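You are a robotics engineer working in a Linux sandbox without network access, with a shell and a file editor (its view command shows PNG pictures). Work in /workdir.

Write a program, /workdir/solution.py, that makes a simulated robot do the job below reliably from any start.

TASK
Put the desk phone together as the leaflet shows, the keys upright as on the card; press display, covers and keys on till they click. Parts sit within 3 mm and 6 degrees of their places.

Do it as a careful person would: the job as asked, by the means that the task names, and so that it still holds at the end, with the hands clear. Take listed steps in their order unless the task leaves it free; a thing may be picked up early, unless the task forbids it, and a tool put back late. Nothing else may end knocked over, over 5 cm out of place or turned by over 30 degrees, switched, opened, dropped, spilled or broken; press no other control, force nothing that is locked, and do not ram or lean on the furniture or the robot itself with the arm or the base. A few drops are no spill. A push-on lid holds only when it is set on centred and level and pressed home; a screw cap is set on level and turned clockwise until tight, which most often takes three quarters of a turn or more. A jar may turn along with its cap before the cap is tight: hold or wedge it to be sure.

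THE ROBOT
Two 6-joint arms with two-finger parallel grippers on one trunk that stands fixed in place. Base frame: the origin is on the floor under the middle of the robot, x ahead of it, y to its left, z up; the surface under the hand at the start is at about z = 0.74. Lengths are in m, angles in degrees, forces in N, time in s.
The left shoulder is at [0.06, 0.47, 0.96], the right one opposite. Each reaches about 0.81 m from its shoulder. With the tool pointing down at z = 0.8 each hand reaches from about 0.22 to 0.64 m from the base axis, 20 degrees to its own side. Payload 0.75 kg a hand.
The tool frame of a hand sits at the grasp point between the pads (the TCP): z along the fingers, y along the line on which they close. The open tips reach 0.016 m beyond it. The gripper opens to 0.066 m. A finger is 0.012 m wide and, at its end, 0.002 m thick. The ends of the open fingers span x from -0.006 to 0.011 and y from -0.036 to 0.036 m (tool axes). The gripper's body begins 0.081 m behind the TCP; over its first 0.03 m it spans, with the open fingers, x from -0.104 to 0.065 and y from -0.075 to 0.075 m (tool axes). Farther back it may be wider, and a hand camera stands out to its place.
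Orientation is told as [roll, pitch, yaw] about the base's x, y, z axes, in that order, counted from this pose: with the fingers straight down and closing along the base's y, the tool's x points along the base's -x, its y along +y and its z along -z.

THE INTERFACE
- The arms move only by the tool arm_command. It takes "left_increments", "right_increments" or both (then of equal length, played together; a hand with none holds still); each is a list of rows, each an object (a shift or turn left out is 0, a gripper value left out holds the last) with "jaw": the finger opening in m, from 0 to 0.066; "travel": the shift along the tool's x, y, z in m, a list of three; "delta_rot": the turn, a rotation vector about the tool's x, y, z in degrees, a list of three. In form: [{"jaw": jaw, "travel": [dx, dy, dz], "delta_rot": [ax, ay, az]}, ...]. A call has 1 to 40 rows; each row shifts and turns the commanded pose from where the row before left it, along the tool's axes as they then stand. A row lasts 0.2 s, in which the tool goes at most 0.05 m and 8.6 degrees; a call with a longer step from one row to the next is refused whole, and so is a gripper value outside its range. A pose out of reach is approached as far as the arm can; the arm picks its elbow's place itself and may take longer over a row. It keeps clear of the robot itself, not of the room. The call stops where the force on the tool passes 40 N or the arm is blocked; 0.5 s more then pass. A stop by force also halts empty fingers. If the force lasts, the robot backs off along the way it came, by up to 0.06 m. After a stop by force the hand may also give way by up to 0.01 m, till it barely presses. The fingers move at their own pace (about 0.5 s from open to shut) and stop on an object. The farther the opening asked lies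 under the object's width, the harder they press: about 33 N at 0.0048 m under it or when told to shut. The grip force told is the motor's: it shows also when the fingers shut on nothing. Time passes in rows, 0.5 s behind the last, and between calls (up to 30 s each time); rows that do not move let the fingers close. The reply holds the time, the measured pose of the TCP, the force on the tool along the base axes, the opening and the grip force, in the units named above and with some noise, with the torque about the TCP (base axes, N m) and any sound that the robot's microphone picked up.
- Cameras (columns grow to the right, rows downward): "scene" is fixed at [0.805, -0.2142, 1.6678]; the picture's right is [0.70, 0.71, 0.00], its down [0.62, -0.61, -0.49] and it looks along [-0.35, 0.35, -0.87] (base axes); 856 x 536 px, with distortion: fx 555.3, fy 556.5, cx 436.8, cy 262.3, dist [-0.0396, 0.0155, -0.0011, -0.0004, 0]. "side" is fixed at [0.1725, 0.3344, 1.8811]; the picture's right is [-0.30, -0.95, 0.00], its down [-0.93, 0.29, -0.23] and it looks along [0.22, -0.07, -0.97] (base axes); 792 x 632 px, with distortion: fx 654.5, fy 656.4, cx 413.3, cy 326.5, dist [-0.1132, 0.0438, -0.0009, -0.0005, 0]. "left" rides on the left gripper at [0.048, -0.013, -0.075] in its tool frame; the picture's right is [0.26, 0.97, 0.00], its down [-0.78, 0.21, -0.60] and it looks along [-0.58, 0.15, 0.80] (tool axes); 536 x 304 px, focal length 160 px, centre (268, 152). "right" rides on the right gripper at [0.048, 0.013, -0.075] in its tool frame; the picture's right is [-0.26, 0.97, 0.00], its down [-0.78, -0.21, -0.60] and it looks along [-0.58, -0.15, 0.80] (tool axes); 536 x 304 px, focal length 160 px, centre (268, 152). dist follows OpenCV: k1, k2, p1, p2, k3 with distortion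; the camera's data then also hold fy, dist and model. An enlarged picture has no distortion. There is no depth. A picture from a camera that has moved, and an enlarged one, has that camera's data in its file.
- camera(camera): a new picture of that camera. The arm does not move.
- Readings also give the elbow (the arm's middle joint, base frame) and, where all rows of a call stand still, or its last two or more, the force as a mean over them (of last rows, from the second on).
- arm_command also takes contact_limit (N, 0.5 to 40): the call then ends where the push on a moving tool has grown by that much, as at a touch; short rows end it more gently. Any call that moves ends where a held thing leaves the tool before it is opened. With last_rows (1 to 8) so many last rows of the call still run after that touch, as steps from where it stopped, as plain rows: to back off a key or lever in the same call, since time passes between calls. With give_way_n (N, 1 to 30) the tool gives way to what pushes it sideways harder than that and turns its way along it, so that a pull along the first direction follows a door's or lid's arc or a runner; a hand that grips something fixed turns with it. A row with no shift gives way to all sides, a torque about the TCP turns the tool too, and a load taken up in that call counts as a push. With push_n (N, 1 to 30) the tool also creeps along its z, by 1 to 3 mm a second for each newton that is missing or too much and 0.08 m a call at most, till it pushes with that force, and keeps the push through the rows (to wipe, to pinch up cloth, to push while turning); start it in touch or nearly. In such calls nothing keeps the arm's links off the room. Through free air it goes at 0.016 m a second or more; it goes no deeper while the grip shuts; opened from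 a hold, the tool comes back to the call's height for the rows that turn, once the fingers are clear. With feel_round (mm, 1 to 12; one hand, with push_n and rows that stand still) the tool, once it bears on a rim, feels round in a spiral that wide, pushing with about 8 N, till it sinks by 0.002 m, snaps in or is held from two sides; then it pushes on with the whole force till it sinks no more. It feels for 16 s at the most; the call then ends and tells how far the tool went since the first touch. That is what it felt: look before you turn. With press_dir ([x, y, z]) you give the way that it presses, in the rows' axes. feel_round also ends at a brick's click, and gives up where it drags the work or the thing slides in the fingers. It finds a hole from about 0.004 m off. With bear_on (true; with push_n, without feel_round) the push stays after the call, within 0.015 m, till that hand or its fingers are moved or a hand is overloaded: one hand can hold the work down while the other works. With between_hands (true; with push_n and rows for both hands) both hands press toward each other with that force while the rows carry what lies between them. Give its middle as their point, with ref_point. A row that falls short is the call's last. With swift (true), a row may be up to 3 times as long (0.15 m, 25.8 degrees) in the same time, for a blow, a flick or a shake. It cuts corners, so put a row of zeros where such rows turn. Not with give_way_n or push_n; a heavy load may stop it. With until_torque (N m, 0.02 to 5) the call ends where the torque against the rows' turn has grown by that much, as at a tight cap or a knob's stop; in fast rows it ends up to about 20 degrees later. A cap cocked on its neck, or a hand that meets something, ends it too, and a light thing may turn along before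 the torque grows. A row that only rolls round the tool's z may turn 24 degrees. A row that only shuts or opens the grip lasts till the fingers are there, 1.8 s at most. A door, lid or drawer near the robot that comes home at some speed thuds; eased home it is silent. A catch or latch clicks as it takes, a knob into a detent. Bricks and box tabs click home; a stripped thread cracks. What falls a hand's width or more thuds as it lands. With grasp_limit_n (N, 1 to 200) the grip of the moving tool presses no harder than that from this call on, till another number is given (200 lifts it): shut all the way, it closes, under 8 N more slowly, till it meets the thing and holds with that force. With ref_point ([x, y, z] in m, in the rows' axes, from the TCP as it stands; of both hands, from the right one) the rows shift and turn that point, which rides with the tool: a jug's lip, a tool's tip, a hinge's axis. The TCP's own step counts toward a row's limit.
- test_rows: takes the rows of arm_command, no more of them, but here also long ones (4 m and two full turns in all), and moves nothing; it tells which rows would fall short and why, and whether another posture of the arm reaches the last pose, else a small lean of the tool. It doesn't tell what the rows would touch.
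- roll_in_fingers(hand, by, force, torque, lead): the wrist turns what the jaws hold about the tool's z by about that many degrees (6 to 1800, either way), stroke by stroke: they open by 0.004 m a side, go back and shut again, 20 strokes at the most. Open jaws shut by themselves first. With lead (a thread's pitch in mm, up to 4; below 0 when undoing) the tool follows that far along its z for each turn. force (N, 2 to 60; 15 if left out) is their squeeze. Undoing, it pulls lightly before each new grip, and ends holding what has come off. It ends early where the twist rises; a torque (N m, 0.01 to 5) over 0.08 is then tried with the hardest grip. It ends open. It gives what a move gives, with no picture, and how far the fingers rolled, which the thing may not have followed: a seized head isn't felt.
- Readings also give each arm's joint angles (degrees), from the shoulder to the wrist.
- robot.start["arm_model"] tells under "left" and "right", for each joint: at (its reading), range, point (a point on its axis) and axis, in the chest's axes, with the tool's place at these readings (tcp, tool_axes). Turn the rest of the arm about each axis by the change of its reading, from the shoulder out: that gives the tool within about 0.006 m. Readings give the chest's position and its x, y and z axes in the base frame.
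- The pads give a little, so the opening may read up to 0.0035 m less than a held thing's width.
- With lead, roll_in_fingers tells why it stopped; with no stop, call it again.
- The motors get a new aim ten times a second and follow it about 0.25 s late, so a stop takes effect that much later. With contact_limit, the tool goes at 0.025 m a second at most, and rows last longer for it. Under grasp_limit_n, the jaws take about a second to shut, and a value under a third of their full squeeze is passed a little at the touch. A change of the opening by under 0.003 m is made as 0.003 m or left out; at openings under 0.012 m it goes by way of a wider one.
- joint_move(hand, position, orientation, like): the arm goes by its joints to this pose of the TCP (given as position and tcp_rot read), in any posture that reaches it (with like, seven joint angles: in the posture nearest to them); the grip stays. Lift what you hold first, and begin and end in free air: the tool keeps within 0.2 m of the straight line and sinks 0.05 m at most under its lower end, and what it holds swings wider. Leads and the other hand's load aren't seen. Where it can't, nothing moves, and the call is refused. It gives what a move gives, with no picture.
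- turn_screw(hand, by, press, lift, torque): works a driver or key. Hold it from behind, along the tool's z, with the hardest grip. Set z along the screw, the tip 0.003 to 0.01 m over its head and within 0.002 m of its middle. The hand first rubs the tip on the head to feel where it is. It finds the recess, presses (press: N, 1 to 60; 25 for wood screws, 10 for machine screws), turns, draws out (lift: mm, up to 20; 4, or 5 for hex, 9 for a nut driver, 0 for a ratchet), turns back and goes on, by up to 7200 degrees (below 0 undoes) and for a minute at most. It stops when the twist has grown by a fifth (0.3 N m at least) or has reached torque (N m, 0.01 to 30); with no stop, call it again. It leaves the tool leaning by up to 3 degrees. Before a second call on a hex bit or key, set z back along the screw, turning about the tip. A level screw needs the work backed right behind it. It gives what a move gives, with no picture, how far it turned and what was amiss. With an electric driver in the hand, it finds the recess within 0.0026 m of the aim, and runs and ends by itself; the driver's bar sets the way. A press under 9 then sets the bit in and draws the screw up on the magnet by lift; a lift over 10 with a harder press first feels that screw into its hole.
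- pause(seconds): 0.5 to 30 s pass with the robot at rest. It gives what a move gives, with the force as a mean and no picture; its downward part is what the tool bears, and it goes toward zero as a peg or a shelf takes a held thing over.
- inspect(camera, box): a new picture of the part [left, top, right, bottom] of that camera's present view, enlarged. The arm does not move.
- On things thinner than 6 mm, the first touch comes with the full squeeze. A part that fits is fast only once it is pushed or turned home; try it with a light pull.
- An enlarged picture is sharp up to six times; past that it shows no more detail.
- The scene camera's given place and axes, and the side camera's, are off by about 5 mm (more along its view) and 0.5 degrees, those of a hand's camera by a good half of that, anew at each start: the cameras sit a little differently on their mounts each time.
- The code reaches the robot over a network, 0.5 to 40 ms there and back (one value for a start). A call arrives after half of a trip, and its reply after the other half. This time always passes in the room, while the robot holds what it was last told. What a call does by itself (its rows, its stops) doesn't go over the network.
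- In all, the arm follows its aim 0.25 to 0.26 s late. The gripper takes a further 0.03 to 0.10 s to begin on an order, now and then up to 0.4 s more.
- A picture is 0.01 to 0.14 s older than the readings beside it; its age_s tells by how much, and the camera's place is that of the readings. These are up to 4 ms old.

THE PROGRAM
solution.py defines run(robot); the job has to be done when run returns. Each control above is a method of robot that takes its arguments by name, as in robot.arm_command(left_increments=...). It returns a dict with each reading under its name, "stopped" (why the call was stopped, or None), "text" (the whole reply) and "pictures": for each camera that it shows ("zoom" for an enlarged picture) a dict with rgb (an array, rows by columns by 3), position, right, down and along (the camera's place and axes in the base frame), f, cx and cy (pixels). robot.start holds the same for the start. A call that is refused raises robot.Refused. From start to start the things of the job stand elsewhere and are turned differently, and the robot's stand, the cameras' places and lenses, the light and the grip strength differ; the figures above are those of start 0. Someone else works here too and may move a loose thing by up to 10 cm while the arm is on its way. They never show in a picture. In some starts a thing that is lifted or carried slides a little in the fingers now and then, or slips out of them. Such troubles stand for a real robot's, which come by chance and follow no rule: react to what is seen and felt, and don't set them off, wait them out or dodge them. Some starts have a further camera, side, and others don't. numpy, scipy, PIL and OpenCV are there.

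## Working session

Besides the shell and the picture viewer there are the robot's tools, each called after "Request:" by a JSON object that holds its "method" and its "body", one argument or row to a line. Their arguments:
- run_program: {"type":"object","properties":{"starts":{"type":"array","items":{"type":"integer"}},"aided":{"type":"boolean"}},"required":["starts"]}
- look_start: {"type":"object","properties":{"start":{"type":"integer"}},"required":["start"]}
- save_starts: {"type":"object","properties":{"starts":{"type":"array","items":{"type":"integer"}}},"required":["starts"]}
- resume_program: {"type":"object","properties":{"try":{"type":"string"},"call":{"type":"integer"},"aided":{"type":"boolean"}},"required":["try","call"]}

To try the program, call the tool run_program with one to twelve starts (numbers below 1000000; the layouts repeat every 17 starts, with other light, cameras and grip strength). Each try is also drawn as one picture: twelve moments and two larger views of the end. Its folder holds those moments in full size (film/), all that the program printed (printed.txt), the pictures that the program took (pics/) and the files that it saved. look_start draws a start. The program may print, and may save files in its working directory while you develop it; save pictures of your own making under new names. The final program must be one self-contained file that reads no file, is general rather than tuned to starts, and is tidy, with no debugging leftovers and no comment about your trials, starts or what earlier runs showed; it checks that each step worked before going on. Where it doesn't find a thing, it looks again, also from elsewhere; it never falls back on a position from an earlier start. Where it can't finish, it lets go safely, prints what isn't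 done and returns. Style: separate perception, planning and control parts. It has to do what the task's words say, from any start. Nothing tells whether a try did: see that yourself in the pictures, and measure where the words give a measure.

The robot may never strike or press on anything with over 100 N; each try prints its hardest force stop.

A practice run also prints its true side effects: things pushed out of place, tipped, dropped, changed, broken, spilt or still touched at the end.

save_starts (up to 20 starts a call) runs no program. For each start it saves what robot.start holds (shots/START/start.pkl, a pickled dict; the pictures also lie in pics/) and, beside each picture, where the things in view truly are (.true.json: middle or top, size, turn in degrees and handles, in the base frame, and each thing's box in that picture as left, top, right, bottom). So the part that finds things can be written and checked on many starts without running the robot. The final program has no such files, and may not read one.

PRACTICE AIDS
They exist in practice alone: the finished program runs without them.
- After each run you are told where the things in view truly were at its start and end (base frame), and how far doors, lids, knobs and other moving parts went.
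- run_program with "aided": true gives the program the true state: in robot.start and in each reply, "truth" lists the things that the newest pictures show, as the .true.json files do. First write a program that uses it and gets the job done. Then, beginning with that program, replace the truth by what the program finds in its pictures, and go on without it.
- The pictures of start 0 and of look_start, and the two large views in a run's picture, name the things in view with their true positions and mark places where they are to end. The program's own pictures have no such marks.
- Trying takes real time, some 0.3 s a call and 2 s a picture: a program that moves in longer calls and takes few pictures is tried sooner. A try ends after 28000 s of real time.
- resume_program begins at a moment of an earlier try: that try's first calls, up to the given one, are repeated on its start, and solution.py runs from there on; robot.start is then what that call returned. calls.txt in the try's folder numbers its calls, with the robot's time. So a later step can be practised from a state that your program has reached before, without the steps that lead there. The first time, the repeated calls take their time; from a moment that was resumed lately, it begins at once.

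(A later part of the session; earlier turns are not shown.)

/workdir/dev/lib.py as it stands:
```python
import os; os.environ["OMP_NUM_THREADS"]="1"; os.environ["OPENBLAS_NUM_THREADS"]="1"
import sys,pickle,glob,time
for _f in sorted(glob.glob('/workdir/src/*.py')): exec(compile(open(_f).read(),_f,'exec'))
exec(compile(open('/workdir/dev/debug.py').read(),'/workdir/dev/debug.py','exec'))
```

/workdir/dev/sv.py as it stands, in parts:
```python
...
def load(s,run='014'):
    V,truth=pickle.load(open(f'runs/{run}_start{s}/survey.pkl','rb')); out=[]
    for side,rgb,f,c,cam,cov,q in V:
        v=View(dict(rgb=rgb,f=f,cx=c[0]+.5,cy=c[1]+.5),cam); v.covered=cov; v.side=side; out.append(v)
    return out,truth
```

Request:
{"method": "run_program", "body": {
  "starts": [49,51,52,53,54,55,56,57,58,59],
  "aided": true
}}

```text
start 49: the program ran to its end; ended at 1713 s after 1371 calls; force stops 1, the hardest at 40 N; side effects: none; picture: runs/037_start49/film.png
truly, at the start (base frame, m): phone tub middle [0.587, 0.164, 0.752], turned -168.0 degrees; circuit board middle [0.412, 0.391, 0.751], turned -88.0 degrees; phone speaker middle [0.412, -0.018, 0.748], turned -41.0 degrees; hook plunger middle [0.424, -0.154, 0.757], turned 111.0 degrees; spare handset middle [0.453, -0.297, 0.758], turned 139.0 degrees; phone display middle [0.322, 0.104, 0.75], turned -116.0 degrees; cradle cover middle [0.417, 0.595, 0.749], turned -80.0 degrees; keypad cover middle [0.596, 0.406, 0.746], turned -2.0 degrees; eight keycap middle [0.475, -0.174, 0.747], turned 105.0 degrees; star keycap middle [0.527, -0.082, 0.747], turned -44.0 degrees; three keycap middle [0.357, -0.119, 0.747], turned -66.0 degrees; five keycap middle [0.515, -0.163, 0.747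], turned 85.0 degrees; pound keycap middle [0.553, -0.03, 0.747], turned -40.0 degrees; one keycap middle [0.402, 0.051, 0.747], turned -38.0 degrees; seven keycap middle [0.485, -0.057, 0.747], turned 152.0 degrees; zero keycap middle [0.464, -0.119, 0.747], turned 85.0 degrees
truly, at the end (base frame, m): phone tub middle [0.563, 0.177, 0.752], turned -159.0 degrees; circuit board middle [0.536, 0.167, 0.76], turned -159.0 degrees; phone speaker middle [0.623, 0.231, 0.754], turned 11.0 degrees; hook plunger middle [0.641, 0.186, 0.763], turned -159.0 degrees; spare handset middle [0.634, 0.205, 0.787], turned -159.0 degrees; phone display middle [0.556, 0.116, 0.761], turned 21.0 degrees; cradle cover middle [0.633, 0.205, 0.768], turned -159.0 degrees; keypad cover middle [0.535, 0.167, 0.766], turned -159.0 degrees; eight keycap middle [0.531, 0.212, 0.772], turned -159.0 degrees; star keycap middle [0.547, 0.243, 0.772], turned 22.0 degrees; three keycap middle [0.524, 0.159, 0.772], turned -158.0 degrees; five keycap middle [0.539, 0.19, 0.772], turned -158.0 degrees; pound keycap middle [0.498, 0.224, 0.772], turned 22.0 degrees; one keycap middle [0.572, 0.178, 0.772], turned -159.0 degrees; seven keycap middle [0.555, 0.221, 0.772], turned -159.0 degrees; zero keycap middle [0.523, 0.233, 0.772], turned -158.0 degrees
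Setback with the keypad cover: the keypad cover was not gripped
Setback with the keypad cover: the keypad cover was not gripped
The phone is put together.
calls 1371 t=1714 feel 9 fingertips 19 relays 10 cpu 166 snaps 19 pops 4

start 51: the program ran to its end; ended at 1134 s after 860 calls; force stops 0; side effects: none; picture: runs/037_start51/film.png
truly, at the start (base frame, m): phone tub middle [0.445, 0.2, 0.752], turned -90.0 degrees; circuit board middle [0.324, 0.402, 0.751], turned -91.0 degrees; phone speaker middle [0.293, 0.285, 0.748], turned 159.0 degrees; hook plunger middle [0.349, -0.091, 0.757], turned 50.0 degrees; spare handset middle [0.577, -0.184, 0.758], turned 139.0 degrees; phone display middle [0.277, 0.184, 0.75], turned -83.0 degrees; cradle cover middle [0.342, 0.621, 0.749], turned 163.0 degrees; keypad cover middle [0.541, 0.493, 0.746], turned 90.0 degrees; eight keycap middle [0.252, 0.102, 0.747], turned 47.0 degrees; star keycap middle [0.598, 0.178, 0.747], turned 30.0 degrees; three keycap middle [0.578, 0.073, 0.747], turned -8.0 degrees; five keycap middle [0.46, 0.005, 0.747], turned 104.0 degrees; pound keycap middle [0.589, 0.129, 0.747], turned 29.0 degrees; one keycap middle [0.453, -0.091, 0.747], turned -1.0 degrees; seven keycap middle [0.573, 0.235, 0.747], turned -168.0 degrees; zero keycap middle [0.457, 0.05, 0.747], turned 53.0 degrees
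truly, at the end (base frame, m): phone tub middle [0.453, 0.201, 0.752], turned -88.0 degrees; circuit board middle [0.454, 0.172, 0.76], turned -88.0 degrees; phone speaker middle [0.422, 0.275, 0.754], turned 102.0 degrees; hook plunger middle [0.47, 0.277, 0.763], turned 92.0 degrees; spare handset middle [0.451, 0.276, 0.787], turned -88.0 degrees; phone display middle [0.509, 0.174, 0.761], turned 92.0 degrees; cradle cover middle [0.451, 0.276, 0.768], turned -88.0 degrees; keypad cover middle [0.454, 0.171, 0.766], turned -88.0 degrees; eight keycap middle [0.41, 0.183, 0.772], turned -88.0 degrees; star keycap middle [0.386, 0.208, 0.772], turned -88.0 degrees; three keycap middle [0.457, 0.158, 0.772], turned -87.0 degrees; five keycap middle [0.433, 0.184, 0.772], turned -89.0 degrees; pound keycap middle [0.388, 0.156, 0.772], turned -88.0 degrees; one keycap middle [0.455, 0.21, 0.772], turned -89.0 degrees; seven keycap middle [0.409, 0.209, 0.772], turned -89.0 degrees; zero keycap middle [0.387, 0.182, 0.772], turned -89.0 degrees
Setback with the board: the board has slipped out
The phone is put together.
calls 860 t=1134 feel 9 fingertips 1 relays 2 cpu 171 snaps 15 pops 0

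start 52: the program ran to its end; ended at 1000 s after 781 calls; force stops 0; side effects: none; picture: runs/037_start52/film.png
truly, at the start (base frame, m): phone tub middle [0.445, 0.25, 0.752], turned -90.0 degrees; circuit board middle [0.362, 0.461, 0.751], turned -86.0 degrees; phone speaker middle [0.517, 0.081, 0.748], turned 155.0 degrees; hook plunger middle [0.574, 0.314, 0.757], turned 12.0 degrees; spare handset middle [0.483, -0.152, 0.758], turned 71.0 degrees; phone display middle [0.304, 0.144, 0.75], turned -94.0 degrees; cradle cover middle [0.372, 0.679, 0.749], turned -39.0 degrees; keypad cover middle [0.552, 0.492, 0.746], turned 3.0 degrees; eight keycap middle [0.632, 0.133, 0.747], turned 165.0 degrees; star keycap middle [0.389, 0.037, 0.747], turned -11.0 degrees; three keycap middle [0.303, 0.219, 0.747], turned 160.0 degrees; five keycap middle [0.422, 0.075, 0.747], turned 119.0 degrees; pound keycap middle [0.478, -0.046, 0.747], turned -96.0 degrees; one keycap middle [0.36, -0.012, 0.747], turned -172.0 degrees; seven keycap middle [0.258, 0.164, 0.747], turned 82.0 degrees; zero keycap middle [0.249, 0.091, 0.747], turned 74.0 degrees
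truly, at the end (base frame, m): phone tub middle [0.459, 0.25, 0.752], turned -87.0 degrees; circuit board middle [0.461, 0.221, 0.76], turned -87.0 degrees; phone speaker middle [0.427, 0.324, 0.754], turned -22.0 degrees; hook plunger middle [0.475, 0.327, 0.763], turned 93.0 degrees; spare handset middle [0.455, 0.326, 0.787], turned -87.0 degrees; phone display middle [0.516, 0.225, 0.761], turned 93.0 degrees; cradle cover middle [0.455, 0.326, 0.768], turned -87.0 degrees; keypad cover middle [0.461, 0.221, 0.766], turned -87.0 degrees; eight keycap middle [0.417, 0.231, 0.772], turned -86.0 degrees; star keycap middle [0.393, 0.256, 0.772], turned -87.0 degrees; three keycap middle [0.465, 0.208, 0.772], turned -87.0 degrees; five keycap middle [0.44, 0.232, 0.772], turned -87.0 degrees; pound keycap middle [0.396, 0.204, 0.772], turned 93.0 degrees; one keycap middle [0.462, 0.26, 0.772], turned -87.0 degrees; seven keycap middle [0.416, 0.257, 0.772], turned -87.0 degrees; zero keycap middle [0.394, 0.23, 0.772], turned -90.0 degrees
Setback with the handset: the handset is not where it was
The phone is put together.
calls 781 t=1000 feel 8 fingertips 1 relays 2 cpu 118 snaps 15 pops 0

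start 53: the program ran to its end; ended at 1584 s after 1016 calls; force stops 0; side effects: none; picture: runs/037_start53/film.png
truly, at the start (base frame, m): phone tub middle [0.501, 0.171, 0.752], turned -89.0 degrees; circuit board middle [0.374, 0.394, 0.751], turned -97.0 degrees; phone speaker middle [0.362, 0.522, 0.748], turned -126.0 degrees; hook plunger middle [0.611, -0.052, 0.757], turned 150.0 degrees; spare handset middle [0.627, -0.194, 0.758], turned -38.0 degrees; phone display middle [0.354, 0.061, 0.75], turned -92.0 degrees; cradle cover middle [0.499, 0.577, 0.749], turned -83.0 degrees; keypad cover middle [0.586, 0.388, 0.746], turned 0.0 degrees; eight keycap middle [0.39, -0.212, 0.747], turned -165.0 degrees; star keycap middle [0.4, 0.034, 0.747], turned -168.0 degrees; three keycap middle [0.31, -0.067, 0.747], turned -54.0 degrees; five keycap middle [0.401, -0.004, 0.747], turned 163.0 degrees; pound keycap middle [0.361, -0.05, 0.747], turned 125.0 degrees; one keycap middle [0.535, 0.009, 0.747], turned -95.0 degrees; seven keycap middle [0.569, -0.047, 0.747], turned 47.0 degrees; zero keycap middle [0.385, -0.103, 0.747], turned -88.0 degrees
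truly, at the end (base frame, m): phone tub middle [0.516, 0.174, 0.752], turned -88.0 degrees; circuit board middle [0.517, 0.144, 0.76], turned -88.0 degrees; phone speaker middle [0.485, 0.249, 0.754], turned -32.0 degrees; hook plunger middle [0.533, 0.25, 0.763], turned -88.0 degrees; spare handset middle [0.514, 0.249, 0.787], turned -88.0 degrees; phone display middle [0.572, 0.146, 0.761], turned -88.0 degrees; cradle cover middle [0.513, 0.25, 0.768], turned -88.0 degrees; keypad cover middle [0.517, 0.144, 0.766], turned -88.0 degrees; eight keycap middle [0.474, 0.155, 0.772], turned -88.0 degrees; star keycap middle [0.45, 0.18, 0.772], turned -88.0 degrees; three keycap middle [0.52, 0.13, 0.772], turned -88.0 degrees; five keycap middle [0.497, 0.156, 0.772], turned -88.0 degrees; pound keycap middle [0.451, 0.128, 0.772], turned 92.0 degrees; one keycap middle [0.519, 0.182, 0.772], turned -88.0 degrees; seven keycap middle [0.473, 0.181, 0.772], turned -88.0 degrees; zero keycap middle [0.451, 0.154, 0.772], turned -88.0 degrees
Setback with the display: the display has slipped out
Setback with the display: the display has slipped out
Setback with the key 7: the key 7 is not where it was
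The phone is put together.
calls 1016 t=1584 feel 4 fingertips 1 relays 7 cpu 277 snaps 15 pops 0

start 54: the program ran to its end; ended at 1264 s after 923 calls; force stops 0; side effects: none; picture: runs/037_start54/film.png
truly, at the start (base frame, m): phone tub middle [0.471, 0.194, 0.752], turned -89.0 degrees; circuit board middle [0.391, 0.419, 0.751], turned 79.0 degrees; phone speaker middle [0.34, 0.224, 0.748], turned -2.0 degrees; hook plunger middle [0.3, -0.115, 0.757], turned -77.0 degrees; spare handset middle [0.533, -0.206, 0.758], turned -34.0 degrees; phone display middle [0.334, -0.058, 0.75], turned -4.0 degrees; cradle cover middle [0.404, 0.63, 0.749], turned -72.0 degrees; keypad cover middle [0.622, 0.435, 0.746], turned 7.0 degrees; eight keycap middle [0.552, 0.022, 0.747], turned -13.0 degrees; star keycap middle [0.293, 0.265, 0.747], turned -168.0 degrees; three keycap middle [0.621, 0.139, 0.747], turned -26.0 degrees; five keycap middle [0.484, -0.074, 0.747], turned 146.0 degrees; pound keycap middle [0.587, -0.043, 0.747], turned 156.0 degrees; one keycap middle [0.62, 0.308, 0.747], turned 67.0 degrees; seven keycap middle [0.426, 0.051, 0.747], turned 129.0 degrees; zero keycap middle [0.34, 0.047, 0.747], turned -117.0 degrees
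truly, at the end (base frame, m): phone tub middle [0.485, 0.203, 0.752], turned -85.0 degrees; circuit board middle [0.488, 0.174, 0.76], turned -85.0 degrees; phone speaker middle [0.451, 0.276, 0.754], turned -88.0 degrees; hook plunger middle [0.499, 0.28, 0.763], turned -85.0 degrees; spare handset middle [0.479, 0.279, 0.787], turned -85.0 degrees; phone display middle [0.543, 0.178, 0.761], turned -85.0 degrees; cradle cover middle [0.479, 0.279, 0.768], turned -85.0 degrees; keypad cover middle [0.488, 0.174, 0.766], turned -85.0 degrees; eight keycap middle [0.444, 0.182, 0.772], turned -84.0 degrees; star keycap middle [0.419, 0.206, 0.772], turned -85.0 degrees; three keycap middle [0.492, 0.16, 0.772], turned -85.0 degrees; five keycap middle [0.467, 0.184, 0.772], turned -85.0 degrees; pound keycap middle [0.423, 0.154, 0.772], turned -85.0 degrees; one keycap middle [0.487, 0.212, 0.772], turned -85.0 degrees; seven keycap middle [0.441, 0.208, 0.772], turned -86.0 degrees; zero keycap middle [0.421, 0.18, 0.772], turned -87.0 degrees
The phone is put together.
calls 923 t=1264 feel 11 fingertips 1 relays 5 cpu 146 snaps 15 pops 0

start 55: the program ran to its end; ended at 2011 s after 1865 calls; force stops 2, the hardest at 43 N; side effects: none; picture: runs/037_start55/film.png
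truly, at the start (base frame, m): phone tub middle [0.436, 0.286, 0.752], turned 2.0 degrees; circuit board middle [0.337, 0.49, 0.751], turned -97.0 degrees; phone speaker middle [0.283, 0.33, 0.748], turned 14.0 degrees; hook plunger middle [0.264, 0.248, 0.757], turned 64.0 degrees; spare handset middle [0.571, 0.003, 0.758], turned -4.0 degrees; phone display middle [0.271, 0.148, 0.75], turned -96.0 degrees; cradle cover middle [0.339, 0.711, 0.749], turned 173.0 degrees; keypad cover middle [0.562, 0.583, 0.746], turned 0.0 degrees; eight keycap middle [0.51, -0.03, 0.747], turned 26.0 degrees; star keycap middle [0.511, 0.435, 0.747], turned -4.0 degrees; three keycap middle [0.44, 0.049, 0.747], turned -78.0 degrees; five keycap middle [0.305, -0.015, 0.747], turned -144.0 degrees; pound keycap middle [0.493, 0.12, 0.747], turned -21.0 degrees; one keycap middle [0.592, 0.154, 0.747], turned -132.0 degrees; seven keycap middle [0.438, -0.004, 0.747], turned 178.0 degrees; zero keycap middle [0.617, 0.297, 0.747], turned 47.0 degrees
truly, at the end (base frame, m): phone tub middle [0.496, 0.303, 0.752], turned 74.0 degrees; circuit board middle [0.504, 0.331, 0.762], turned 75.0 degrees; phone speaker middle [0.502, 0.223, 0.754], turned 121.0 degrees; hook plunger middle [0.456, 0.236, 0.763], turned 75.0 degrees; spare handset middle [0.571, 0.003, 0.758], turned -4.0 degrees; phone display middle [0.451, 0.346, 0.766], turned -106.0 degrees; cradle cover middle [0.475, 0.23, 0.768], turned 74.0 degrees; keypad cover middle [0.504, 0.331, 0.767], turned 75.0 degrees; eight keycap middle [0.51, -0.03, 0.747], turned 26.0 degrees; star keycap middle [0.511, 0.435, 0.747], turned -4.0 degrees; three keycap middle [0.506, 0.345, 0.773], turned 75.0 degrees; five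 keycap middle [0.521, 0.314, 0.772], turned 74.0 degrees; pound keycap middle [0.573, 0.327, 0.769], turned 74.0 degrees; one keycap middle [0.492, 0.295, 0.774], turned 73.0 degrees; seven keycap middle [0.537, 0.283, 0.771], turned 74.0 degrees; zero keycap middle [0.617, 0.297, 0.747], turned 47.0 degrees
 way
Setback with the key *: the arm was stopped on its way
Setback with the key *: the arm was stopped on its way
Setback with the key 0: the arm was stopped on its way
Setback with the key 0: the arm was stopped on its way
Setback with the key #: the arm was stopped on its way
Setback with the key #: the arm was stopped on its way
Setback with the key 7: the arm was stopped on its way
Setback with the key 7: the arm was stopped on its way
Setback with the key 8: the arm was stopped on its way
Setback with the key 8: the arm was stopped on its way
Setback with the key 9: the arm was stopped on its way
Setback with the key 9: the arm was stopped on its way
Setback with the key *: the arm was stopped on its way
Setback with the key *: the arm was stopped on its way
Setback with the key 0: the arm was stopped on its way
Setback with the key 0: the arm was stopped on its way
Setback with the key #: the arm was stopped on its way
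Setback with the key #: the arm was stopped on its way
Setback with the key 7: the arm was stopped on its way
Setback with the key 7: the arm was stopped on its way
Setback with the key 8: the arm was stopped on its way
Setback with the key 8: the arm was stopped on its way
Setback with the key 9: the arm was stopped on its way
Setback with the key 9: the arm was stopped on its way
Setback with the key *: the arm was stopped on its way
Setback with the key *: the arm was stopped on its way
Setback with the key 0: the arm was stopped on its way
Setback with the key 0: the arm was stopped on its way
Setback with the key #: the arm was stopped on its way
Setback with the key #: the arm was stopped on its way
Setback with the key 7: the arm was stopped on its way
Setback with the key 7: the arm was stopped on its way
Setback with the key 8: the arm was stopped on its way
Setback with the key 8: the arm was stopped on its way
Setback with the key 9: the arm was stopped on its way
Setback with the key 9: the arm was stopped on its way
Setback with the key *: the arm was stopped on its way
Setback with the key *: the arm was stopped on its way
Setback with the key 0: the arm was stopped on its way
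Setback with the key 0: the key 7 has slipped out
Giving up: the key 7 could not be fitted
Not done: the key 7 is not fitted; the key 8 is not fitted; the key 9 is not fitted; the key * is not fitted; the key 0 is not fitted; the handset is not fitted; a part has popped loose
calls 1865 t=2011 feel 4 fingertips 19 relays 0 cpu 171 snaps 12 pops 3

start 56: the program ran to its end; ended at 1259 s after 918 calls; force stops 0; side effects: none; picture: runs/037_start56/film.png
truly, at the start (base frame, m): phone tub middle [0.428, 0.218, 0.752], turned -87.0 degrees; circuit board middle [0.356, 0.427, 0.751], turned -90.0 degrees; phone speaker middle [0.351, 0.046, 0.748], turned -75.0 degrees; hook plunger middle [0.272, 0.29, 0.757], turned 169.0 degrees; spare handset middle [0.447, -0.251, 0.758], turned -166.0 degrees; phone display middle [0.291, 0.119, 0.75], turned -89.0 degrees; cradle cover middle [0.415, 0.662, 0.749], turned 160.0 degrees; keypad cover middle [0.574, 0.563, 0.746], turned -178.0 degrees; eight keycap middle [0.292, 0.044, 0.747], turned -75.0 degrees; star keycap middle [0.291, 0.234, 0.747], turned -159.0 degrees; three keycap middle [0.645, 0.099, 0.747], turned 172.0 degrees; five keycap middle [0.492, 0.369, 0.747], turned -158.0 degrees; pound keycap middle [0.241, 0.235, 0.747], turned -80.0 degrees; one keycap middle [0.586, 0.166, 0.747], turned 120.0 degrees; seven keycap middle [0.257, -0.118, 0.747], turned 138.0 degrees; zero keycap middle [0.551, 0.062, 0.747], turned 169.0 degrees
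truly, at the end (base frame, m): phone tub middle [0.431, 0.225, 0.752], turned -89.0 degrees; circuit board middle [0.431, 0.197, 0.76], turned -89.0 degrees; phone speaker middle [0.402, 0.3, 0.754], turned 63.0 degrees; hook plunger middle [0.45, 0.301, 0.763], turned 91.0 degrees; spare handset middle [0.43, 0.301, 0.787], turned -89.0 degrees; phone display middle [0.486, 0.198, 0.761], turned 91.0 degrees; cradle cover middle [0.43, 0.301, 0.768], turned -89.0 degrees; keypad cover middle [0.432, 0.196, 0.766], turned -89.0 degrees; eight keycap middle [0.388, 0.208, 0.772], turned -88.0 degrees; star keycap middle [0.364, 0.233, 0.772], turned -89.0 degrees; three keycap middle [0.434, 0.183, 0.772], turned -90.0 degrees; five keycap middle [0.411, 0.208, 0.772], turned -89.0 degrees; pound keycap middle [0.365, 0.181, 0.772], turned -89.0 degrees; one keycap middle [0.433, 0.235, 0.772], turned -89.0 degrees; seven keycap middle [0.387, 0.234, 0.772], turned -89.0 degrees; zero keycap middle [0.365, 0.207, 0.772], turned -88.0 degrees
Setback with the speaker: the speaker has slipped out
Setback with the handset: the handset has slipped out
The phone is put together.
calls 918 t=1259 feel 5 fingertips 1 relays 4 cpu 168 snaps 15 pops 0

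start 57: the program ran to its end; ended at 1387 s after 969 calls; force stops 0; side effects: none; picture: runs/037_start57/film.png
truly, at the start (base frame, m): phone tub middle [0.465, 0.248, 0.752], turned 0.0 degrees; circuit board middle [0.327, 0.475, 0.751], turned -92.0 degrees; phone speaker middle [0.314, 0.351, 0.748], turned -48.0 degrees; hook plunger middle [0.328, 0.19, 0.757], turned -147.0 degrees; spare handset middle [0.297, -0.173, 0.758], turned 18.0 degrees; phone display middle [0.423, -0.093, 0.75], turned 180.0 degrees; cradle cover middle [0.367, 0.685, 0.749], turned 179.0 degrees; keypad cover middle [0.57, 0.51, 0.746], turned 4.0 degrees; eight keycap middle [0.502, -0.004, 0.747], turned 13.0 degrees; star keycap middle [0.313, 0.125, 0.747], turned 72.0 degrees; three keycap middle [0.381, -0.215, 0.747], turned 130.0 degrees; five keycap middle [0.628, 0.259, 0.747], turned 98.0 degrees; pound keycap middle [0.288, -0.057, 0.747], turned 176.0 degrees; one keycap middle [0.627, -0.017, 0.747], turned -81.0 degrees; seven keycap middle [0.601, -0.141, 0.747], turned 139.0 degrees; zero keycap middle [0.555, -0.114, 0.747], turned -145.0 degrees
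truly, at the end (base frame, m): phone tub middle [0.487, 0.163, 0.752], turned -2.0 degrees; circuit board middle [0.516, 0.161, 0.76], turned -2.0 degrees; phone speaker middle [0.411, 0.136, 0.754], turned 161.0 degrees; hook plunger middle [0.412, 0.184, 0.763], turned -2.0 degrees; spare handset middle [0.412, 0.165, 0.787], turned -2.0 degrees; phone display middle [0.518, 0.216, 0.761], turned -2.0 degrees; cradle cover middle [0.411, 0.165, 0.768], turned -2.0 degrees; keypad cover middle [0.517, 0.162, 0.766], turned -1.0 degrees; eight keycap middle [0.503, 0.118, 0.772], turned -1.0 degrees; star keycap middle [0.477, 0.096, 0.772], turned 178.0 degrees; three keycap middle [0.531, 0.163, 0.772], turned -2.0 degrees; five keycap middle [0.504, 0.141, 0.772], turned -2.0 degrees; pound keycap middle [0.529, 0.094, 0.772], turned 179.0 degrees; one keycap middle [0.479, 0.165, 0.772], turned -2.0 degrees; seven keycap middle [0.477, 0.119, 0.772], turned -2.0 degrees; zero keycap middle [0.503, 0.095, 0.772], turned -1.0 degrees
The phone is put together.
calls 969 t=1387 feel 7 fingertips 1 relays 6 cpu 160 snaps 15 pops 0

start 58: the program ran to its end; ended at 1246 s after 908 calls; force stops 0; side effects: none; picture: runs/037_start58/film.png
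truly, at the start (base frame, m): phone tub middle [0.494, 0.063, 0.752], turned -89.0 degrees; circuit board middle [0.415, 0.282, 0.751], turned -90.0 degrees; phone speaker middle [0.415, -0.089, 0.748], turned 164.0 degrees; hook plunger middle [0.357, -0.046, 0.757], turned 13.0 degrees; spare handset middle [0.48, -0.267, 0.758], turned 103.0 degrees; phone display middle [0.303, -0.085, 0.75], turned -98.0 degrees; cradle cover middle [0.367, 0.52, 0.749], turned 166.0 degrees; keypad cover middle [0.641, 0.417, 0.746], turned 169.0 degrees; eight keycap middle [0.565, -0.156, 0.747], turned 167.0 degrees; star keycap middle [0.307, -0.31, 0.747], turned -16.0 degrees; three keycap middle [0.558, -0.354, 0.747], turned 101.0 degrees; five keycap middle [0.679, 0.114, 0.747], turned 149.0 degrees; pound keycap middle [0.351, 0.004, 0.747], turned -111.0 degrees; one keycap middle [0.366, 0.056, 0.747], turned -97.0 degrees; seven keycap middle [0.314, 0.165, 0.747], turned 154.0 degrees; zero keycap middle [0.669, -0.222, 0.747], turned -109.0 degrees
truly, at the end (base frame, m): phone tub middle [0.489, 0.084, 0.752], turned -88.0 degrees; circuit board middle [0.491, 0.055, 0.76], turned -87.0 degrees; phone speaker middle [0.458, 0.159, 0.754], turned 106.0 degrees; hook plunger middle [0.506, 0.161, 0.763], turned 92.0 degrees; spare handset middle [0.487, 0.16, 0.787], turned -88.0 degrees; phone display middle [0.546, 0.058, 0.761], turned -87.0 degrees; cradle cover middle [0.486, 0.16, 0.768], turned -88.0 degrees; keypad cover middle [0.49, 0.055, 0.766], turned -88.0 degrees; eight keycap middle [0.447, 0.065, 0.772], turned -88.0 degrees; star keycap middle [0.422, 0.09, 0.772], turned -87.0 degrees; three keycap middle [0.494, 0.041, 0.772], turned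 -88.0 degrees; five keycap middle [0.47, 0.066, 0.772], turned -88.0 degrees; pound keycap middle [0.425, 0.038, 0.772], turned -89.0 degrees; one keycap middle [0.491, 0.093, 0.772], turned -88.0 degrees; seven keycap middle [0.445, 0.091, 0.772], turned -88.0 degrees; zero keycap middle [0.424, 0.064, 0.772], turned -87.0 degrees
The phone is put together.
calls 908 t=1246 feel 10 fingertips 1 relays 4 cpu 130 snaps 15 pops 0

start 59: the program ran to its end; ended at 1395 s after 999 calls; force stops 0; side effects: none; picture: runs/037_start59/film.png
truly, at the start (base frame, m): phone tub middle [0.502, 0.171, 0.752], turned -90.0 degrees; circuit board middle [0.393, 0.404, 0.751], turned -89.0 degrees; phone speaker middle [0.316, 0.284, 0.748], turned 6.0 degrees; hook plunger middle [0.682, 0.08, 0.757], turned 43.0 degrees; spare handset middle [0.434, -0.233, 0.758], turned -90.0 degrees; phone display middle [0.343, 0.097, 0.75], turned -96.0 degrees; cradle cover middle [0.434, 0.618, 0.749], turned 103.0 degrees; keypad cover middle [0.617, 0.414, 0.746], turned -171.0 degrees; eight keycap middle [0.307, 0.224, 0.747], turned -167.0 degrees; star keycap middle [0.289, 0.003, 0.747], turned 113.0 degrees; three keycap middle [0.668, 0.151, 0.747], turned 176.0 degrees; five keycap middle [0.559, -0.079, 0.747], turned -38.0 degrees; pound keycap middle [0.354, -0.091, 0.747], turned -65.0 degrees; one keycap middle [0.638, 0.06, 0.747], turned 36.0 degrees; seven keycap middle [0.395, -0.019, 0.747], turned -116.0 degrees; zero keycap middle [0.375, 0.218, 0.747], turned 90.0 degrees
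truly, at the end (base frame, m): phone tub middle [0.509, 0.171, 0.752], turned -89.0 degrees; circuit board middle [0.509, 0.142, 0.76], turned -89.0 degrees; phone speaker middle [0.479, 0.246, 0.754], turned 127.0 degrees; hook plunger middle [0.527, 0.247, 0.763], turned 91.0 degrees; spare handset middle [0.507, 0.247, 0.787], turned -89.0 degrees; phone display middle [0.564, 0.143, 0.761], turned -89.0 degrees; cradle cover middle [0.507, 0.247, 0.768], turned -89.0 degrees; keypad cover middle [0.509, 0.141, 0.766], turned -89.0 degrees; eight keycap middle [0.465, 0.153, 0.772], turned -89.0 degrees; star keycap middle [0.442, 0.179, 0.772], turned -89.0 degrees; three keycap middle [0.512, 0.128, 0.772], turned -89.0 degrees; five keycap middle [0.488, 0.154, 0.772], turned -89.0 degrees; pound keycap middle [0.443, 0.127, 0.772], turned -90.0 degrees; one keycap middle [0.511, 0.18, 0.772], turned -90.0 degrees; seven keycap middle [0.465, 0.179, 0.772], turned -89.0 degrees; zero keycap middle [0.442, 0.153, 0.772], turned -90.0 degrees
Setback with the plunger: the plunger is not in its seat
Setback with the plunger: the plunger is not in its seat
Setback with the key 1: the key 1 is not where it was
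The phone is put together.
calls 999 t=1395 feel 6 fingertips 1 relays 7 cpu 190 snaps 15 pops 0
```

```bash
cd /workdir; grep -nE "PLAN|TROUBLE|LOOSE|pop|stopped|snap|checkpoint" runs/037_start55/log.txt | grep -v "it sank" | cut -c1-210 | head -110
```

```text
47:114 == checkpoint survey t=154
48:114 PLAN board left home cost 6.7 w22 lean 0 at [336. 492.] yaw -7
69:142 == checkpoint board t=194
70:142 PLAN speaker left home cost 6.1 w38 lean 10 at [284. 331.] yaw -30
96:172 == checkpoint speaker t=225
97:172 PLAN plunger left home cost 4.5 w14 lean 10 at [265. 249.] yaw -26
122:201 == checkpoint plunger t=252
123:201 PLAN display left home cost 4.9 w36 lean 0 at [272. 149.] yaw 85
144:231   ! heard: snap
151:237 == checkpoint display t=291
162:241 PLAN cradle cover left home cost 4.8 w58 lean 10 at [339. 711.] yaw 83
186:267   ! heard: snap
193:273 == checkpoint cradle cover t=332
194:273 PLAN keypad cover left home cost 6.9 w48 lean 0 at [562. 585.] yaw -90
226:316   ! heard: snap
228:318 == checkpoint keypad cover t=381
229:318 PLAN key 1 left home cost 8.2 w19 lean -20 at [593. 156.] yaw -41
254:348   ! heard: snap
261:354 == checkpoint key 1 t=425
262:354 PLAN key 2 left home cost 7.4 w16 lean 10 at [383. -15.] yaw 98
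284:380   ! heard: snap
291:386 == checkpoint key 2 t=465
292:386 PLAN key 3 left home cost 7.0 w16 lean 10 at [441.  50.] yaw 102
314:412   ! heard: snap
321:418 == checkpoint key 3 t=509
322:418 PLAN key 4 left home cost 5.8 w19 lean 0 at [485. 167.] yaw -167
352:444   ! heard: snap
359:450 == checkpoint key 4 t=555
360:450 PLAN key 5 left home cost 6.7 w19 lean -10 at [305. -15.] yaw -54
385:483   ! heard: snap
392:489 == checkpoint key 5 t=603
393:489 PLAN key 6 left home cost 6.0 w19 lean 0 at [384. 130.] yaw 90
423:519   ! heard: snap
430:525 == checkpoint key 6 t=648
431:525 PLAN key 7 left home cost 8.1 w19 lean 10 at [437.  -4.] yaw 88
456:564 TROUBLE the phone is not where it was 
457:564 == checkpoint trouble0 t=693
462:583   ! stopped in row 4 (left hand): the arm was blocked; the commanded pose is now the measured one
463:583 TROUBLE the arm was stopped on its way 
464:583 == checkpoint trouble1 t=714
469:604   ! stopped in row 4 (left hand): the arm was blocked; the commanded pose is now the measured one
470:604 TROUBLE the arm was stopped on its way 
471:604 == checkpoint trouble2 t=735
476:625   ! stopped in row 4 (left hand): the arm was blocked; the commanded pose is now the measured one
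477:625 TROUBLE the arm was stopped on its way 
478:625 == checkpoint trouble3 t=755
483:646   ! stopped in row 4 (left hand): the arm was blocked; the commanded pose is now the measured one
484:646 TROUBLE the arm was stopped on its way 
485:646 == checkpoint trouble4 t=775
490:667   ! stopped in row 4 (left hand): the arm was blocked; the commanded pose is now the measured one
491:667 TROUBLE the arm was stopped on its way 
492:667 == checkpoint trouble5 t=796
497:688   ! stopped in row 4 (left hand): the arm was blocked; the commanded pose is now the measured one
498:688 TROUBLE the arm was stopped on its way 
499:688 == checkpoint trouble6 t=816
504:709   ! stopped in row 4 (left hand): the arm was blocked; the commanded pose is now the measured one
505:709 TROUBLE the arm was stopped on its way 
506:709 == checkpoint trouble7 t=836
511:730   ! stopped in row 4 (left hand): the arm was blocked; the commanded pose is now the measured one
512:730 TROUBLE the arm was stopped on its way 
513:730 == checkpoint trouble8 t=856
518:751   ! stopped in row 4 (left hand): the arm was blocked; the commanded pose is now the measured one
519:751 TROUBLE the arm was stopped on its way 
520:751 == checkpoint trouble9 t=877
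525:772   ! stopped in row 4 (left hand): the arm was blocked; the commanded pose is now the measured one
526:772 TROUBLE the arm was stopped on its way 
527:772 == checkpoint trouble10 t=897
532:793   ! stopped in row 4 (left hand): the arm was blocked; the commanded pose is now the measured one
533:793 TROUBLE the arm was stopped on its way 
534:793 == checkpoint trouble11 t=917
539:814   ! stopped in row 4 (left hand): the arm was blocked; the commanded pose is now the measured one
540:814 TROUBLE the arm was stopped on its way 
541:814 == checkpoint trouble12 t=938
546:835   ! stopped in row 4 (left hand): the arm was blocked; the commanded pose is now the measured one
547:835 TROUBLE the arm was stopped on its way 
548:835 == checkpoint trouble13 t=958
553:856   ! stopped in row 4 (left hand): the arm was blocked; the commanded pose is now the measured one
554:856 TROUBLE the arm was stopped on its way 
555:856 == checkpoint trouble14 t=978
560:877   ! stopped in row 4 (left hand): the arm was blocked; the commanded pose is now the measured one
561:877 TROUBLE the arm was stopped on its way 
562:877 == checkpoint trouble15 t=998
567:898   ! stopped in row 4 (left hand): the arm was blocked; the commanded pose is now the measured one
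568:898 TROUBLE the arm was stopped on its way 
569:898 == checkpoint trouble16 t=1019
574:919   ! stopped in row 4 (left hand): the arm was blocked; the commanded pose is now the measured one
575:919 TROUBLE the arm was stopped on its way 
576:919 == checkpoint trouble17 t=1039
581:940   ! stopped in row 4 (left hand): the arm was blocked; the commanded pose is now the measured one
582:940 TROUBLE the arm was stopped on its way 
583:940 == checkpoint trouble18 t=1059
588:961   ! stopped in row 4 (left hand): the arm was blocked; the commanded pose is now the measured one
589:961 TROUBLE the arm was stopped on its way 
590:961 == checkpoint trouble19 t=1080
595:982   ! stopped in row 4 (left hand): the arm was blocked; the commanded pose is now the measured one
596:982 TROUBLE the arm was stopped on its way 
597:982 == checkpoint trouble20 t=1100
602:1003   ! stopped in row 4 (left hand): the arm was blocked; the commanded pose is now the measured one
603:1003 TROUBLE the arm was stopped on its way 
604:1003 == checkpoint trouble21 t=1120
609:1024   ! stopped in row 4 (left hand): the arm was blocked; the commanded pose is now the measured one
610:1024 TROUBLE the arm was stopped on its way 
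611:1024 == checkpoint trouble22 t=1141
616:1045   ! stopped in row 4 (left hand): the arm was blocked; the commanded pose is now the measured one
617:1045 TROUBLE the arm was stopped on its way 
618:1045 == checkpoint trouble23 t=1161
623:1066   ! stopped in row 4 (left hand): the arm was blocked; the commanded pose is now the measured one
624:1066 TROUBLE the arm was stopped on its way 
625:1066 == checkpoint trouble24 t=1181
630:1087   ! stopped in row 4 (left hand): the arm was blocked; the commanded pose is now the measured one
```

View /workdir/runs/037_start55/film.png

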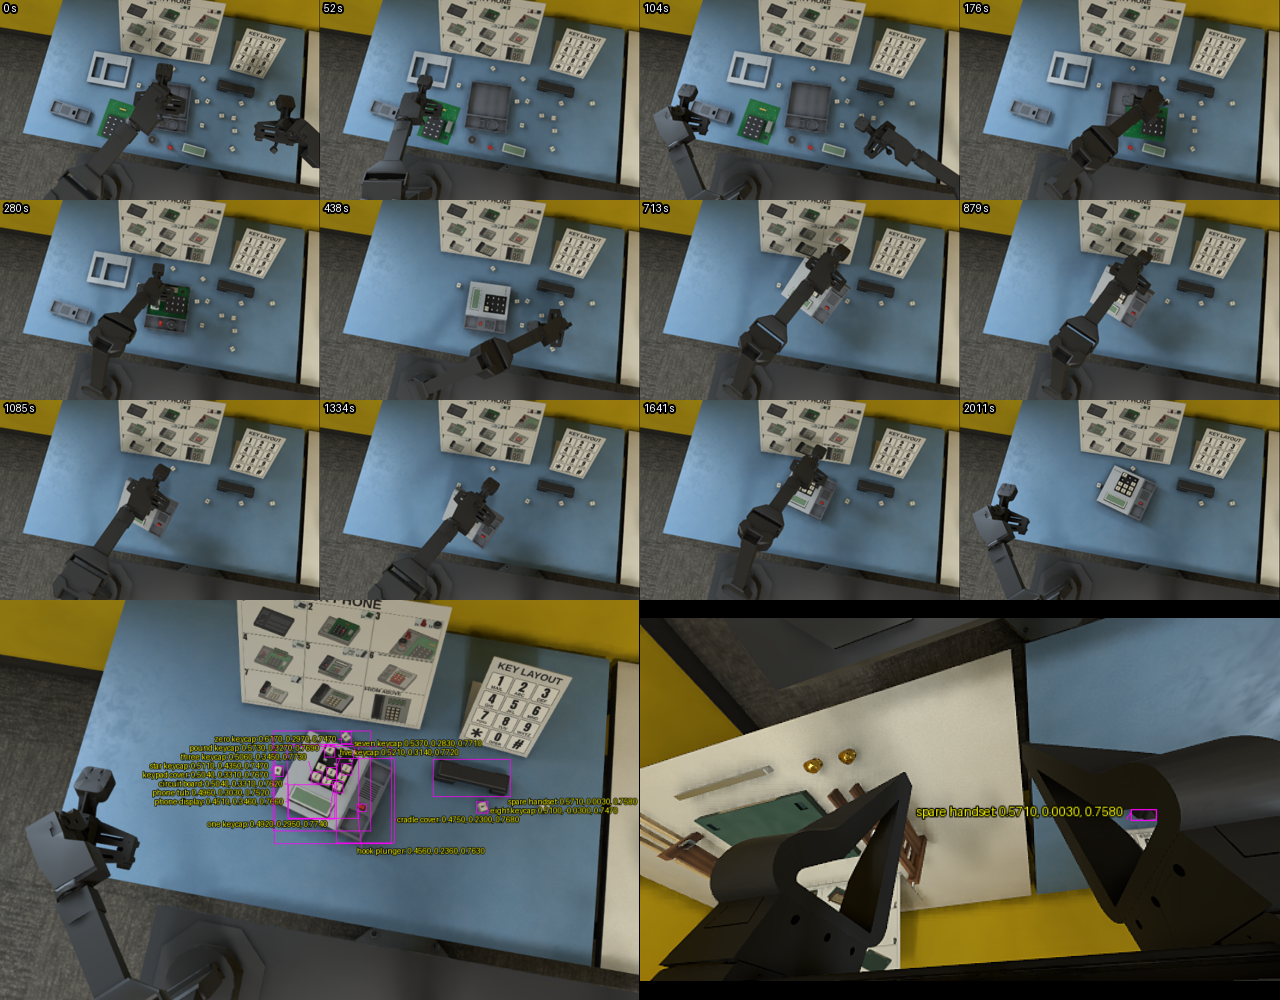

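```bash
cd /workdir; sed -n 431,470p runs/037_start55/log.txt | cut -c1-230; cat dev/p1.py; python3 dev/p1.py 037_start55 535 590 | cut -c1-200
```

```text
525 PLAN key 7 left home cost 8.1 w19 lean 10 at [437.  -4.] yaw 88
529 lying key 7 0.85 [-3.1 -0.3 0.8|-0.1 0.0 0.1]
529   read 7 1 0.985 0.198
531 lying key 7 0.76 [-0.3 -0.1 -0.7|-0.0 0.2 0.1]
535 grip key 7 open 37 [-0.2  0.4  0.6] [-0.2 -0.2 -0. ] gap 18.2
538 held key 7 0.77 [0.1 -0.5 0.4|0.5 -0.1 -0.1]
539 phone 0.79 1044 [0.2 1.7 0.4|-0.3 0.0 -0.0]
539     group board 0.76 736 [-0.0 0.1 0.0|0.0 0.0 -0.0]
539     group tub 0.85 312 [0.0 -0.1 -0.0|0.0 -0.0 -0.1]
539     play [0.1 -0.1 0.0|0.0 0.0 0.1]
539     can seat: deeper -0.1 clear 0.5
540   near [-1.0 0.7 9.2|0.3 0.4 0.1]
541 held key 7 0.76 [-0.1 0.1 0.5|-0.2 -0.0 0.0]
541 phone 0.76 587 [0.2 -0.1 0.5|-0.2 0.0 -0.0]
541     group board 0.76 492 [0.0 -0.1 0.0|-0.0 0.0 0.1]
541     group tub 0.81 94 [-0.0 0.1 -0.0|0.0 -0.0 -0.0]
541     play [0.1 -0.1 0.0|-0.0 0.0 0.2]
544   lined up [-0.3 0.3 6.9|-0.3 -0.3 -0.2]
545     down [-0.9 0.7 5.8|0.0 -0.2 -0.2]
546     down [-0.1 -0.1 1.4|-0.1 0.1 0.1]
548 held key 7 0.79 [-0.1 -0.1 0.1|-0.6 0.1 -0.1]
548   sunk [0.1 -0.3 1.0|-0.5 0.0 -0.4] height 1.0 TRUE [ -7.8 -43.9] yaw 0 tilt 0 z [25. 40.]
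559   pushes 11 [ 2.8 -2.2 34.5] False
563 held key 7 0.59 [0.2 -1.1 1.3|-2.6 0.1 0.2]
564 phone 0.31 1008 [1.7 3.4 2.1|0.6 0.1 0.1]
564 TROUBLE the phone is not where it was 
564 == checkpoint trouble0 t=693
564 FIND 0 ['tub']
570 FIND 1 ['tub']
576 FIND 2 ['tub']
582 FIND 3 ['tub']
583   ! stopped in row 4 (left hand): the arm was blocked; the commanded pose is now the measured one
583 TROUBLE the arm was stopped on its way 
583 == checkpoint trouble1 t=714
583 FIND 0 ['tub']
591 FIND 1 ['tub']
597 FIND 2 ['tub']
603 FIND 3 ['tub']
604   ! stopped in row 4 (left hand): the arm was blocked; the commanded pose is now the measured one
604 TROUBLE the arm was stopped on its way 
from lib import *
run,a,b=sys.argv[1],int(sys.argv[2]),int(sys.argv[3])
f=open(f'runs/{run}/calls.pkl','rb')
while True:
    try: n,name,k,out=pickle.load(f)
    except EOFError: break
    if a<=n<=b and name=='arm_command':
        side=[s for s in('left','right') if s+'_increments' in k][0]
        rows=k[side+'_increments']
        print(n,side,len(rows),rows[0].get('jaw'),np.array(out[side+'_position'])*1000,out[side+'_tcp_rot'],'gap',out[side+'_finger_gap'],'F',out[side+'_contact_force'],out.get('heard'), {a:b for a,b in k.items() if 'incre' not in a})
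        if out.get('heard') and 'pop' in str(out.get('heard')): print('    TEXT', [l for l in out['text'].splitlines() if 'pop' in l])
535 left 1 0.013 [439.5  -1.5 762.7] [-1.8, 9.5, 86.7] gap 0.0182 F [2.3, -1.5, 1.3] None {}
536 left 3 None [438.5  -0.2 777.1] [-1.3, 9.0, 86.5] gap 0.0182 F [3.2, -3.3, -2.2] None {}
537 left 29 None [419.8 239.9 816.9] [0.4, 11.6, -90.2] gap 0.0182 F [4.6, -5.1, -2.2] None {}
540 left 3 None [420.1 240.8 797.3] [0.0, 10.7, -90.3] gap 0.0182 F [0.5, -1.7, 2.9] None {}
542 left 1 None [420.4 241.2 796.1] [0.3, 10.7, -90.2] gap 0.0182 F [0.9, 0.6, 6.7] None {}
543 left 1 None [420.9 240.2 794.7] [0.7, 10.4, -90.3] gap 0.0182 F [2.5, -1.7, 3.9] None {}
544 left 1 None [420.7 239.9 794.6] [0.7, 10.4, -90.5] gap 0.0182 F [0.9, -1.5, 0.8] None {}
545 left 2 None [420.2 240.2 793.5] [0.6, 10.7, -90.5] gap 0.0182 F [-0.4, -0.4, 1.8] None {}
546 left 3 None [421.1 239.5 789.1] [0.3, 10.6, -90.2] gap 0.0182 F [-5.5, 4.5, 3.6] None {}
547 left 2 None [421.3 239.3 788.6] [0.5, 10.8, -90.6] gap 0.0182 F [-1.4, -2.1, 15.7] None {}
549 left 3 None [421.1 239.6 787.7] [0.6, 10.7, -90.6] gap 0.0182 F [-1.1, -0.7, 15.5] None {}
550 left 3 None [421.1 239.7 787.7] [0.6, 10.7, -90.6] gap 0.0182 F [1.6, -1.0, 20.8] None {}
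551 left 3 None [421.  239.7 787.7] [0.7, 10.8, -90.7] gap 0.0182 F [1.7, -2.1, 20.8] None {}
552 left 3 None [421.1 239.7 787.6] [0.8, 10.7, -90.6] gap 0.0182 F [1.4, -3.1, 25.1] None {}
553 left 3 None [421.1 239.8 787.3] [0.8, 10.7, -90.6] gap 0.0182 F [4.6, -3.2, 29.5] None {}
554 left 3 None [420.8 239.9 787.3] [0.8, 10.6, -90.6] gap 0.0182 F [0.6, -1.3, 28.6] None {}
555 left 3 None [420.7 239.9 786. ] [1.0, 10.5, -90.7] gap 0.0182 F [4.6, -4.2, 30.1] None {}
556 left 3 None [420.6 240.  786. ] [1.0, 10.5, -90.7] gap 0.0182 F [2.6, -1.8, 31.8] None {}
557 left 3 None [420.6 240.1 785.6] [0.9, 10.3, -90.8] gap 0.0182 F [4.9, -4.0, 32.8] None {}
558 left 3 None [420.8 240.1 785.1] [0.9, 10.3, -90.8] gap 0.0182 F [4.4, -2.1, 33.1] None {}
559 left 3 None [420.5 240.1 784.1] [1.0, 10.2, -90.8] gap 0.0185 F [2.8, -2.2, 34.5] None {}
560 left 2 None [420.4 240.  784.2] [0.9, 10.1, -91.0] gap 0.0182 F [-2.0, 0.4, 5.2] None {}
561 left 4 None [417.9 241.8 792.6] [-0.1, 10.5, -91.3] gap 0.0182 F [1.3, -0.1, -8.0] None {}
562 left 4 None [420.1 240.4 813.5] [-0.4, 11.7, -90.3] gap 0.0182 F [-5.2, 3.5, -6.7] None {}
565 left 14 None [491.2 303.6 937.8] [1.5, 3.2, -24.0] gap 0.0182 F [2.0, -0.7, -10.9] None {}
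567 left 5 None [399.2 356.7 944.6] [1.2, 2.8, -22.1] gap 0.0182 F [7.0, -1.4, -8.4] None {}
569 left 5 None [404.8 255.4 943.7] [1.4, 2.7, -35.7] gap 0.0182 F [-3.7, 3.4, -9.6] None {}
571 left 6 None [486.4 355.4 943. ] [1.6, 2.4, -18.6] gap 0.0182 F [-6.6, 0.8, -7.9] None {}
573 left 6 None [362.4 331.3 946.8] [1.3, 2.0, -28.9] gap 0.0182 F [6.2, -2.8, -7.1] None {}
575 left 6 None [446.9 230.4 944.1] [1.8, 2.4, -34.8] gap 0.0182 F [-6.2, 4.4, -10.0] None {}
577 left 7 None [444.7 392.4 944.2] [1.3, 2.5, -14.7] gap 0.0182 F [6.7, -1.6, -8.1] None {}
579 left 6 None [349.7 273.3 946.4] [1.5, 2.1, -38.1] gap 0.0182 F [5.6, -3.8, -8.6] None {}
581 left 7 None [500.5 245.9 943.9] [1.4, 2.5, -29.7] gap 0.0182 F [-6.3, 3.2, -7.8] None {}
583 left 8 None [461.5 306.5 879.1] [1.0, 11.7, -25.5] gap 0.0185 F [-2.2, 1.3, -7.0] None {}
584 left 5 None [464.1 305.4 926.3] [1.2, 10.2, -25.4] gap 0.0182 F [0.9, -0.9, -12.3] None {}
586 left 4 None [492.1 303.5 939.5] [1.6, 2.7, -24.2] gap 0.0182 F [2.7, -2.4, -9.5] None {}
588 left 5 None [399.3 357.3 944.1] [1.4, 2.4, -22.4] gap 0.0182 F [6.7, -2.2, -6.9] None {}
590 left 5 None [402.8 252.2 943.7] [1.2, 2.3, -36.0] gap 0.0182 F [-5.0, 4.8, -8.6] None {}
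```

```bash
cd /workdir; cat > dev/p2.py <<'EOF'
from lib import *
run,a,b=sys.argv[1],int(sys.argv[2]),int(sys.argv[3])
f=open(f'runs/{run}/calls.pkl','rb')
while True:
    try: n,name,k,out=pickle.load(f)
    except EOFError: break
    if a<=n<=b:
        t=out.get('text','')
        keep=[l for l in t.splitlines() if not l.startswith(('right','left','chest'))]
        tr=out.get('truth')
        print(n,name,keep[:4])
        if tr:
            for x in tr:
                s=str(x)
                if any(w in s for w in sys.argv[4:]): print('     ',s[:260])
EOF
python3 dev/p2.py 037_start55 546 566 seven 'phone tub' | cut -c1-300; cat dev/m.py; ls runs/037_start55/dbg | grep -E "^05[4-8]"
```

```text
546 arm_command ['time_s: 675.7']
547 arm_command ['time_s: 676.6']
548 inspect ['3.94 times; it has an f, cx and cy of its own']
549 arm_command ['time_s: 678.0']
550 arm_command ['time_s: 679.1']
551 arm_command ['time_s: 680.2']
552 arm_command ['time_s: 681.4']
553 arm_command ['time_s: 682.5']
554 arm_command ['time_s: 683.7']
555 arm_command ['time_s: 684.8']
556 arm_command ['time_s: 685.9']
557 arm_command ['time_s: 687.1']
558 arm_command ['time_s: 688.2']
559 arm_command ['time_s: 689.3']
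560 arm_command ['time_s: 690.3']
561 arm_command ['time_s: 691.6']
562 arm_command ['time_s: 693.0']
563 inspect ['3.94 times; it has an f, cx and cy of its own']
564 inspect ['1.52 times; it has an f, cx and cy of its own']
565 arm_command ['time_s: 697.4']
566 camera ['taken']
from lib import *
# usage: m.py run n cols w h patterns...
run,cols,w,h=sys.argv[1],*map(int,sys.argv[2:5]); ims=[]
for p in sys.argv[5:]:
    for f in sorted(glob.glob(f'runs/{run}/dbg/{p}*.jpg')):
        im=cv2.imread(f); cv2.putText(im,os.path.basename(f)[:-4],(4,22),0,.8,(255,255,0),2); ims.append(im)
cv2.imwrite('view/t.jpg',grid(ims,cols,w,h),[1,85]); print(len(ims),ims[0].shape)
0541_held.jpg
0541_held.pkl
0541_phone.jpg
0541_phone.pkl
0548_held.jpg
0548_held.pkl
0563_held.jpg
0563_held.pkl
0564_phone.jpg
0564_phone.pkl
```

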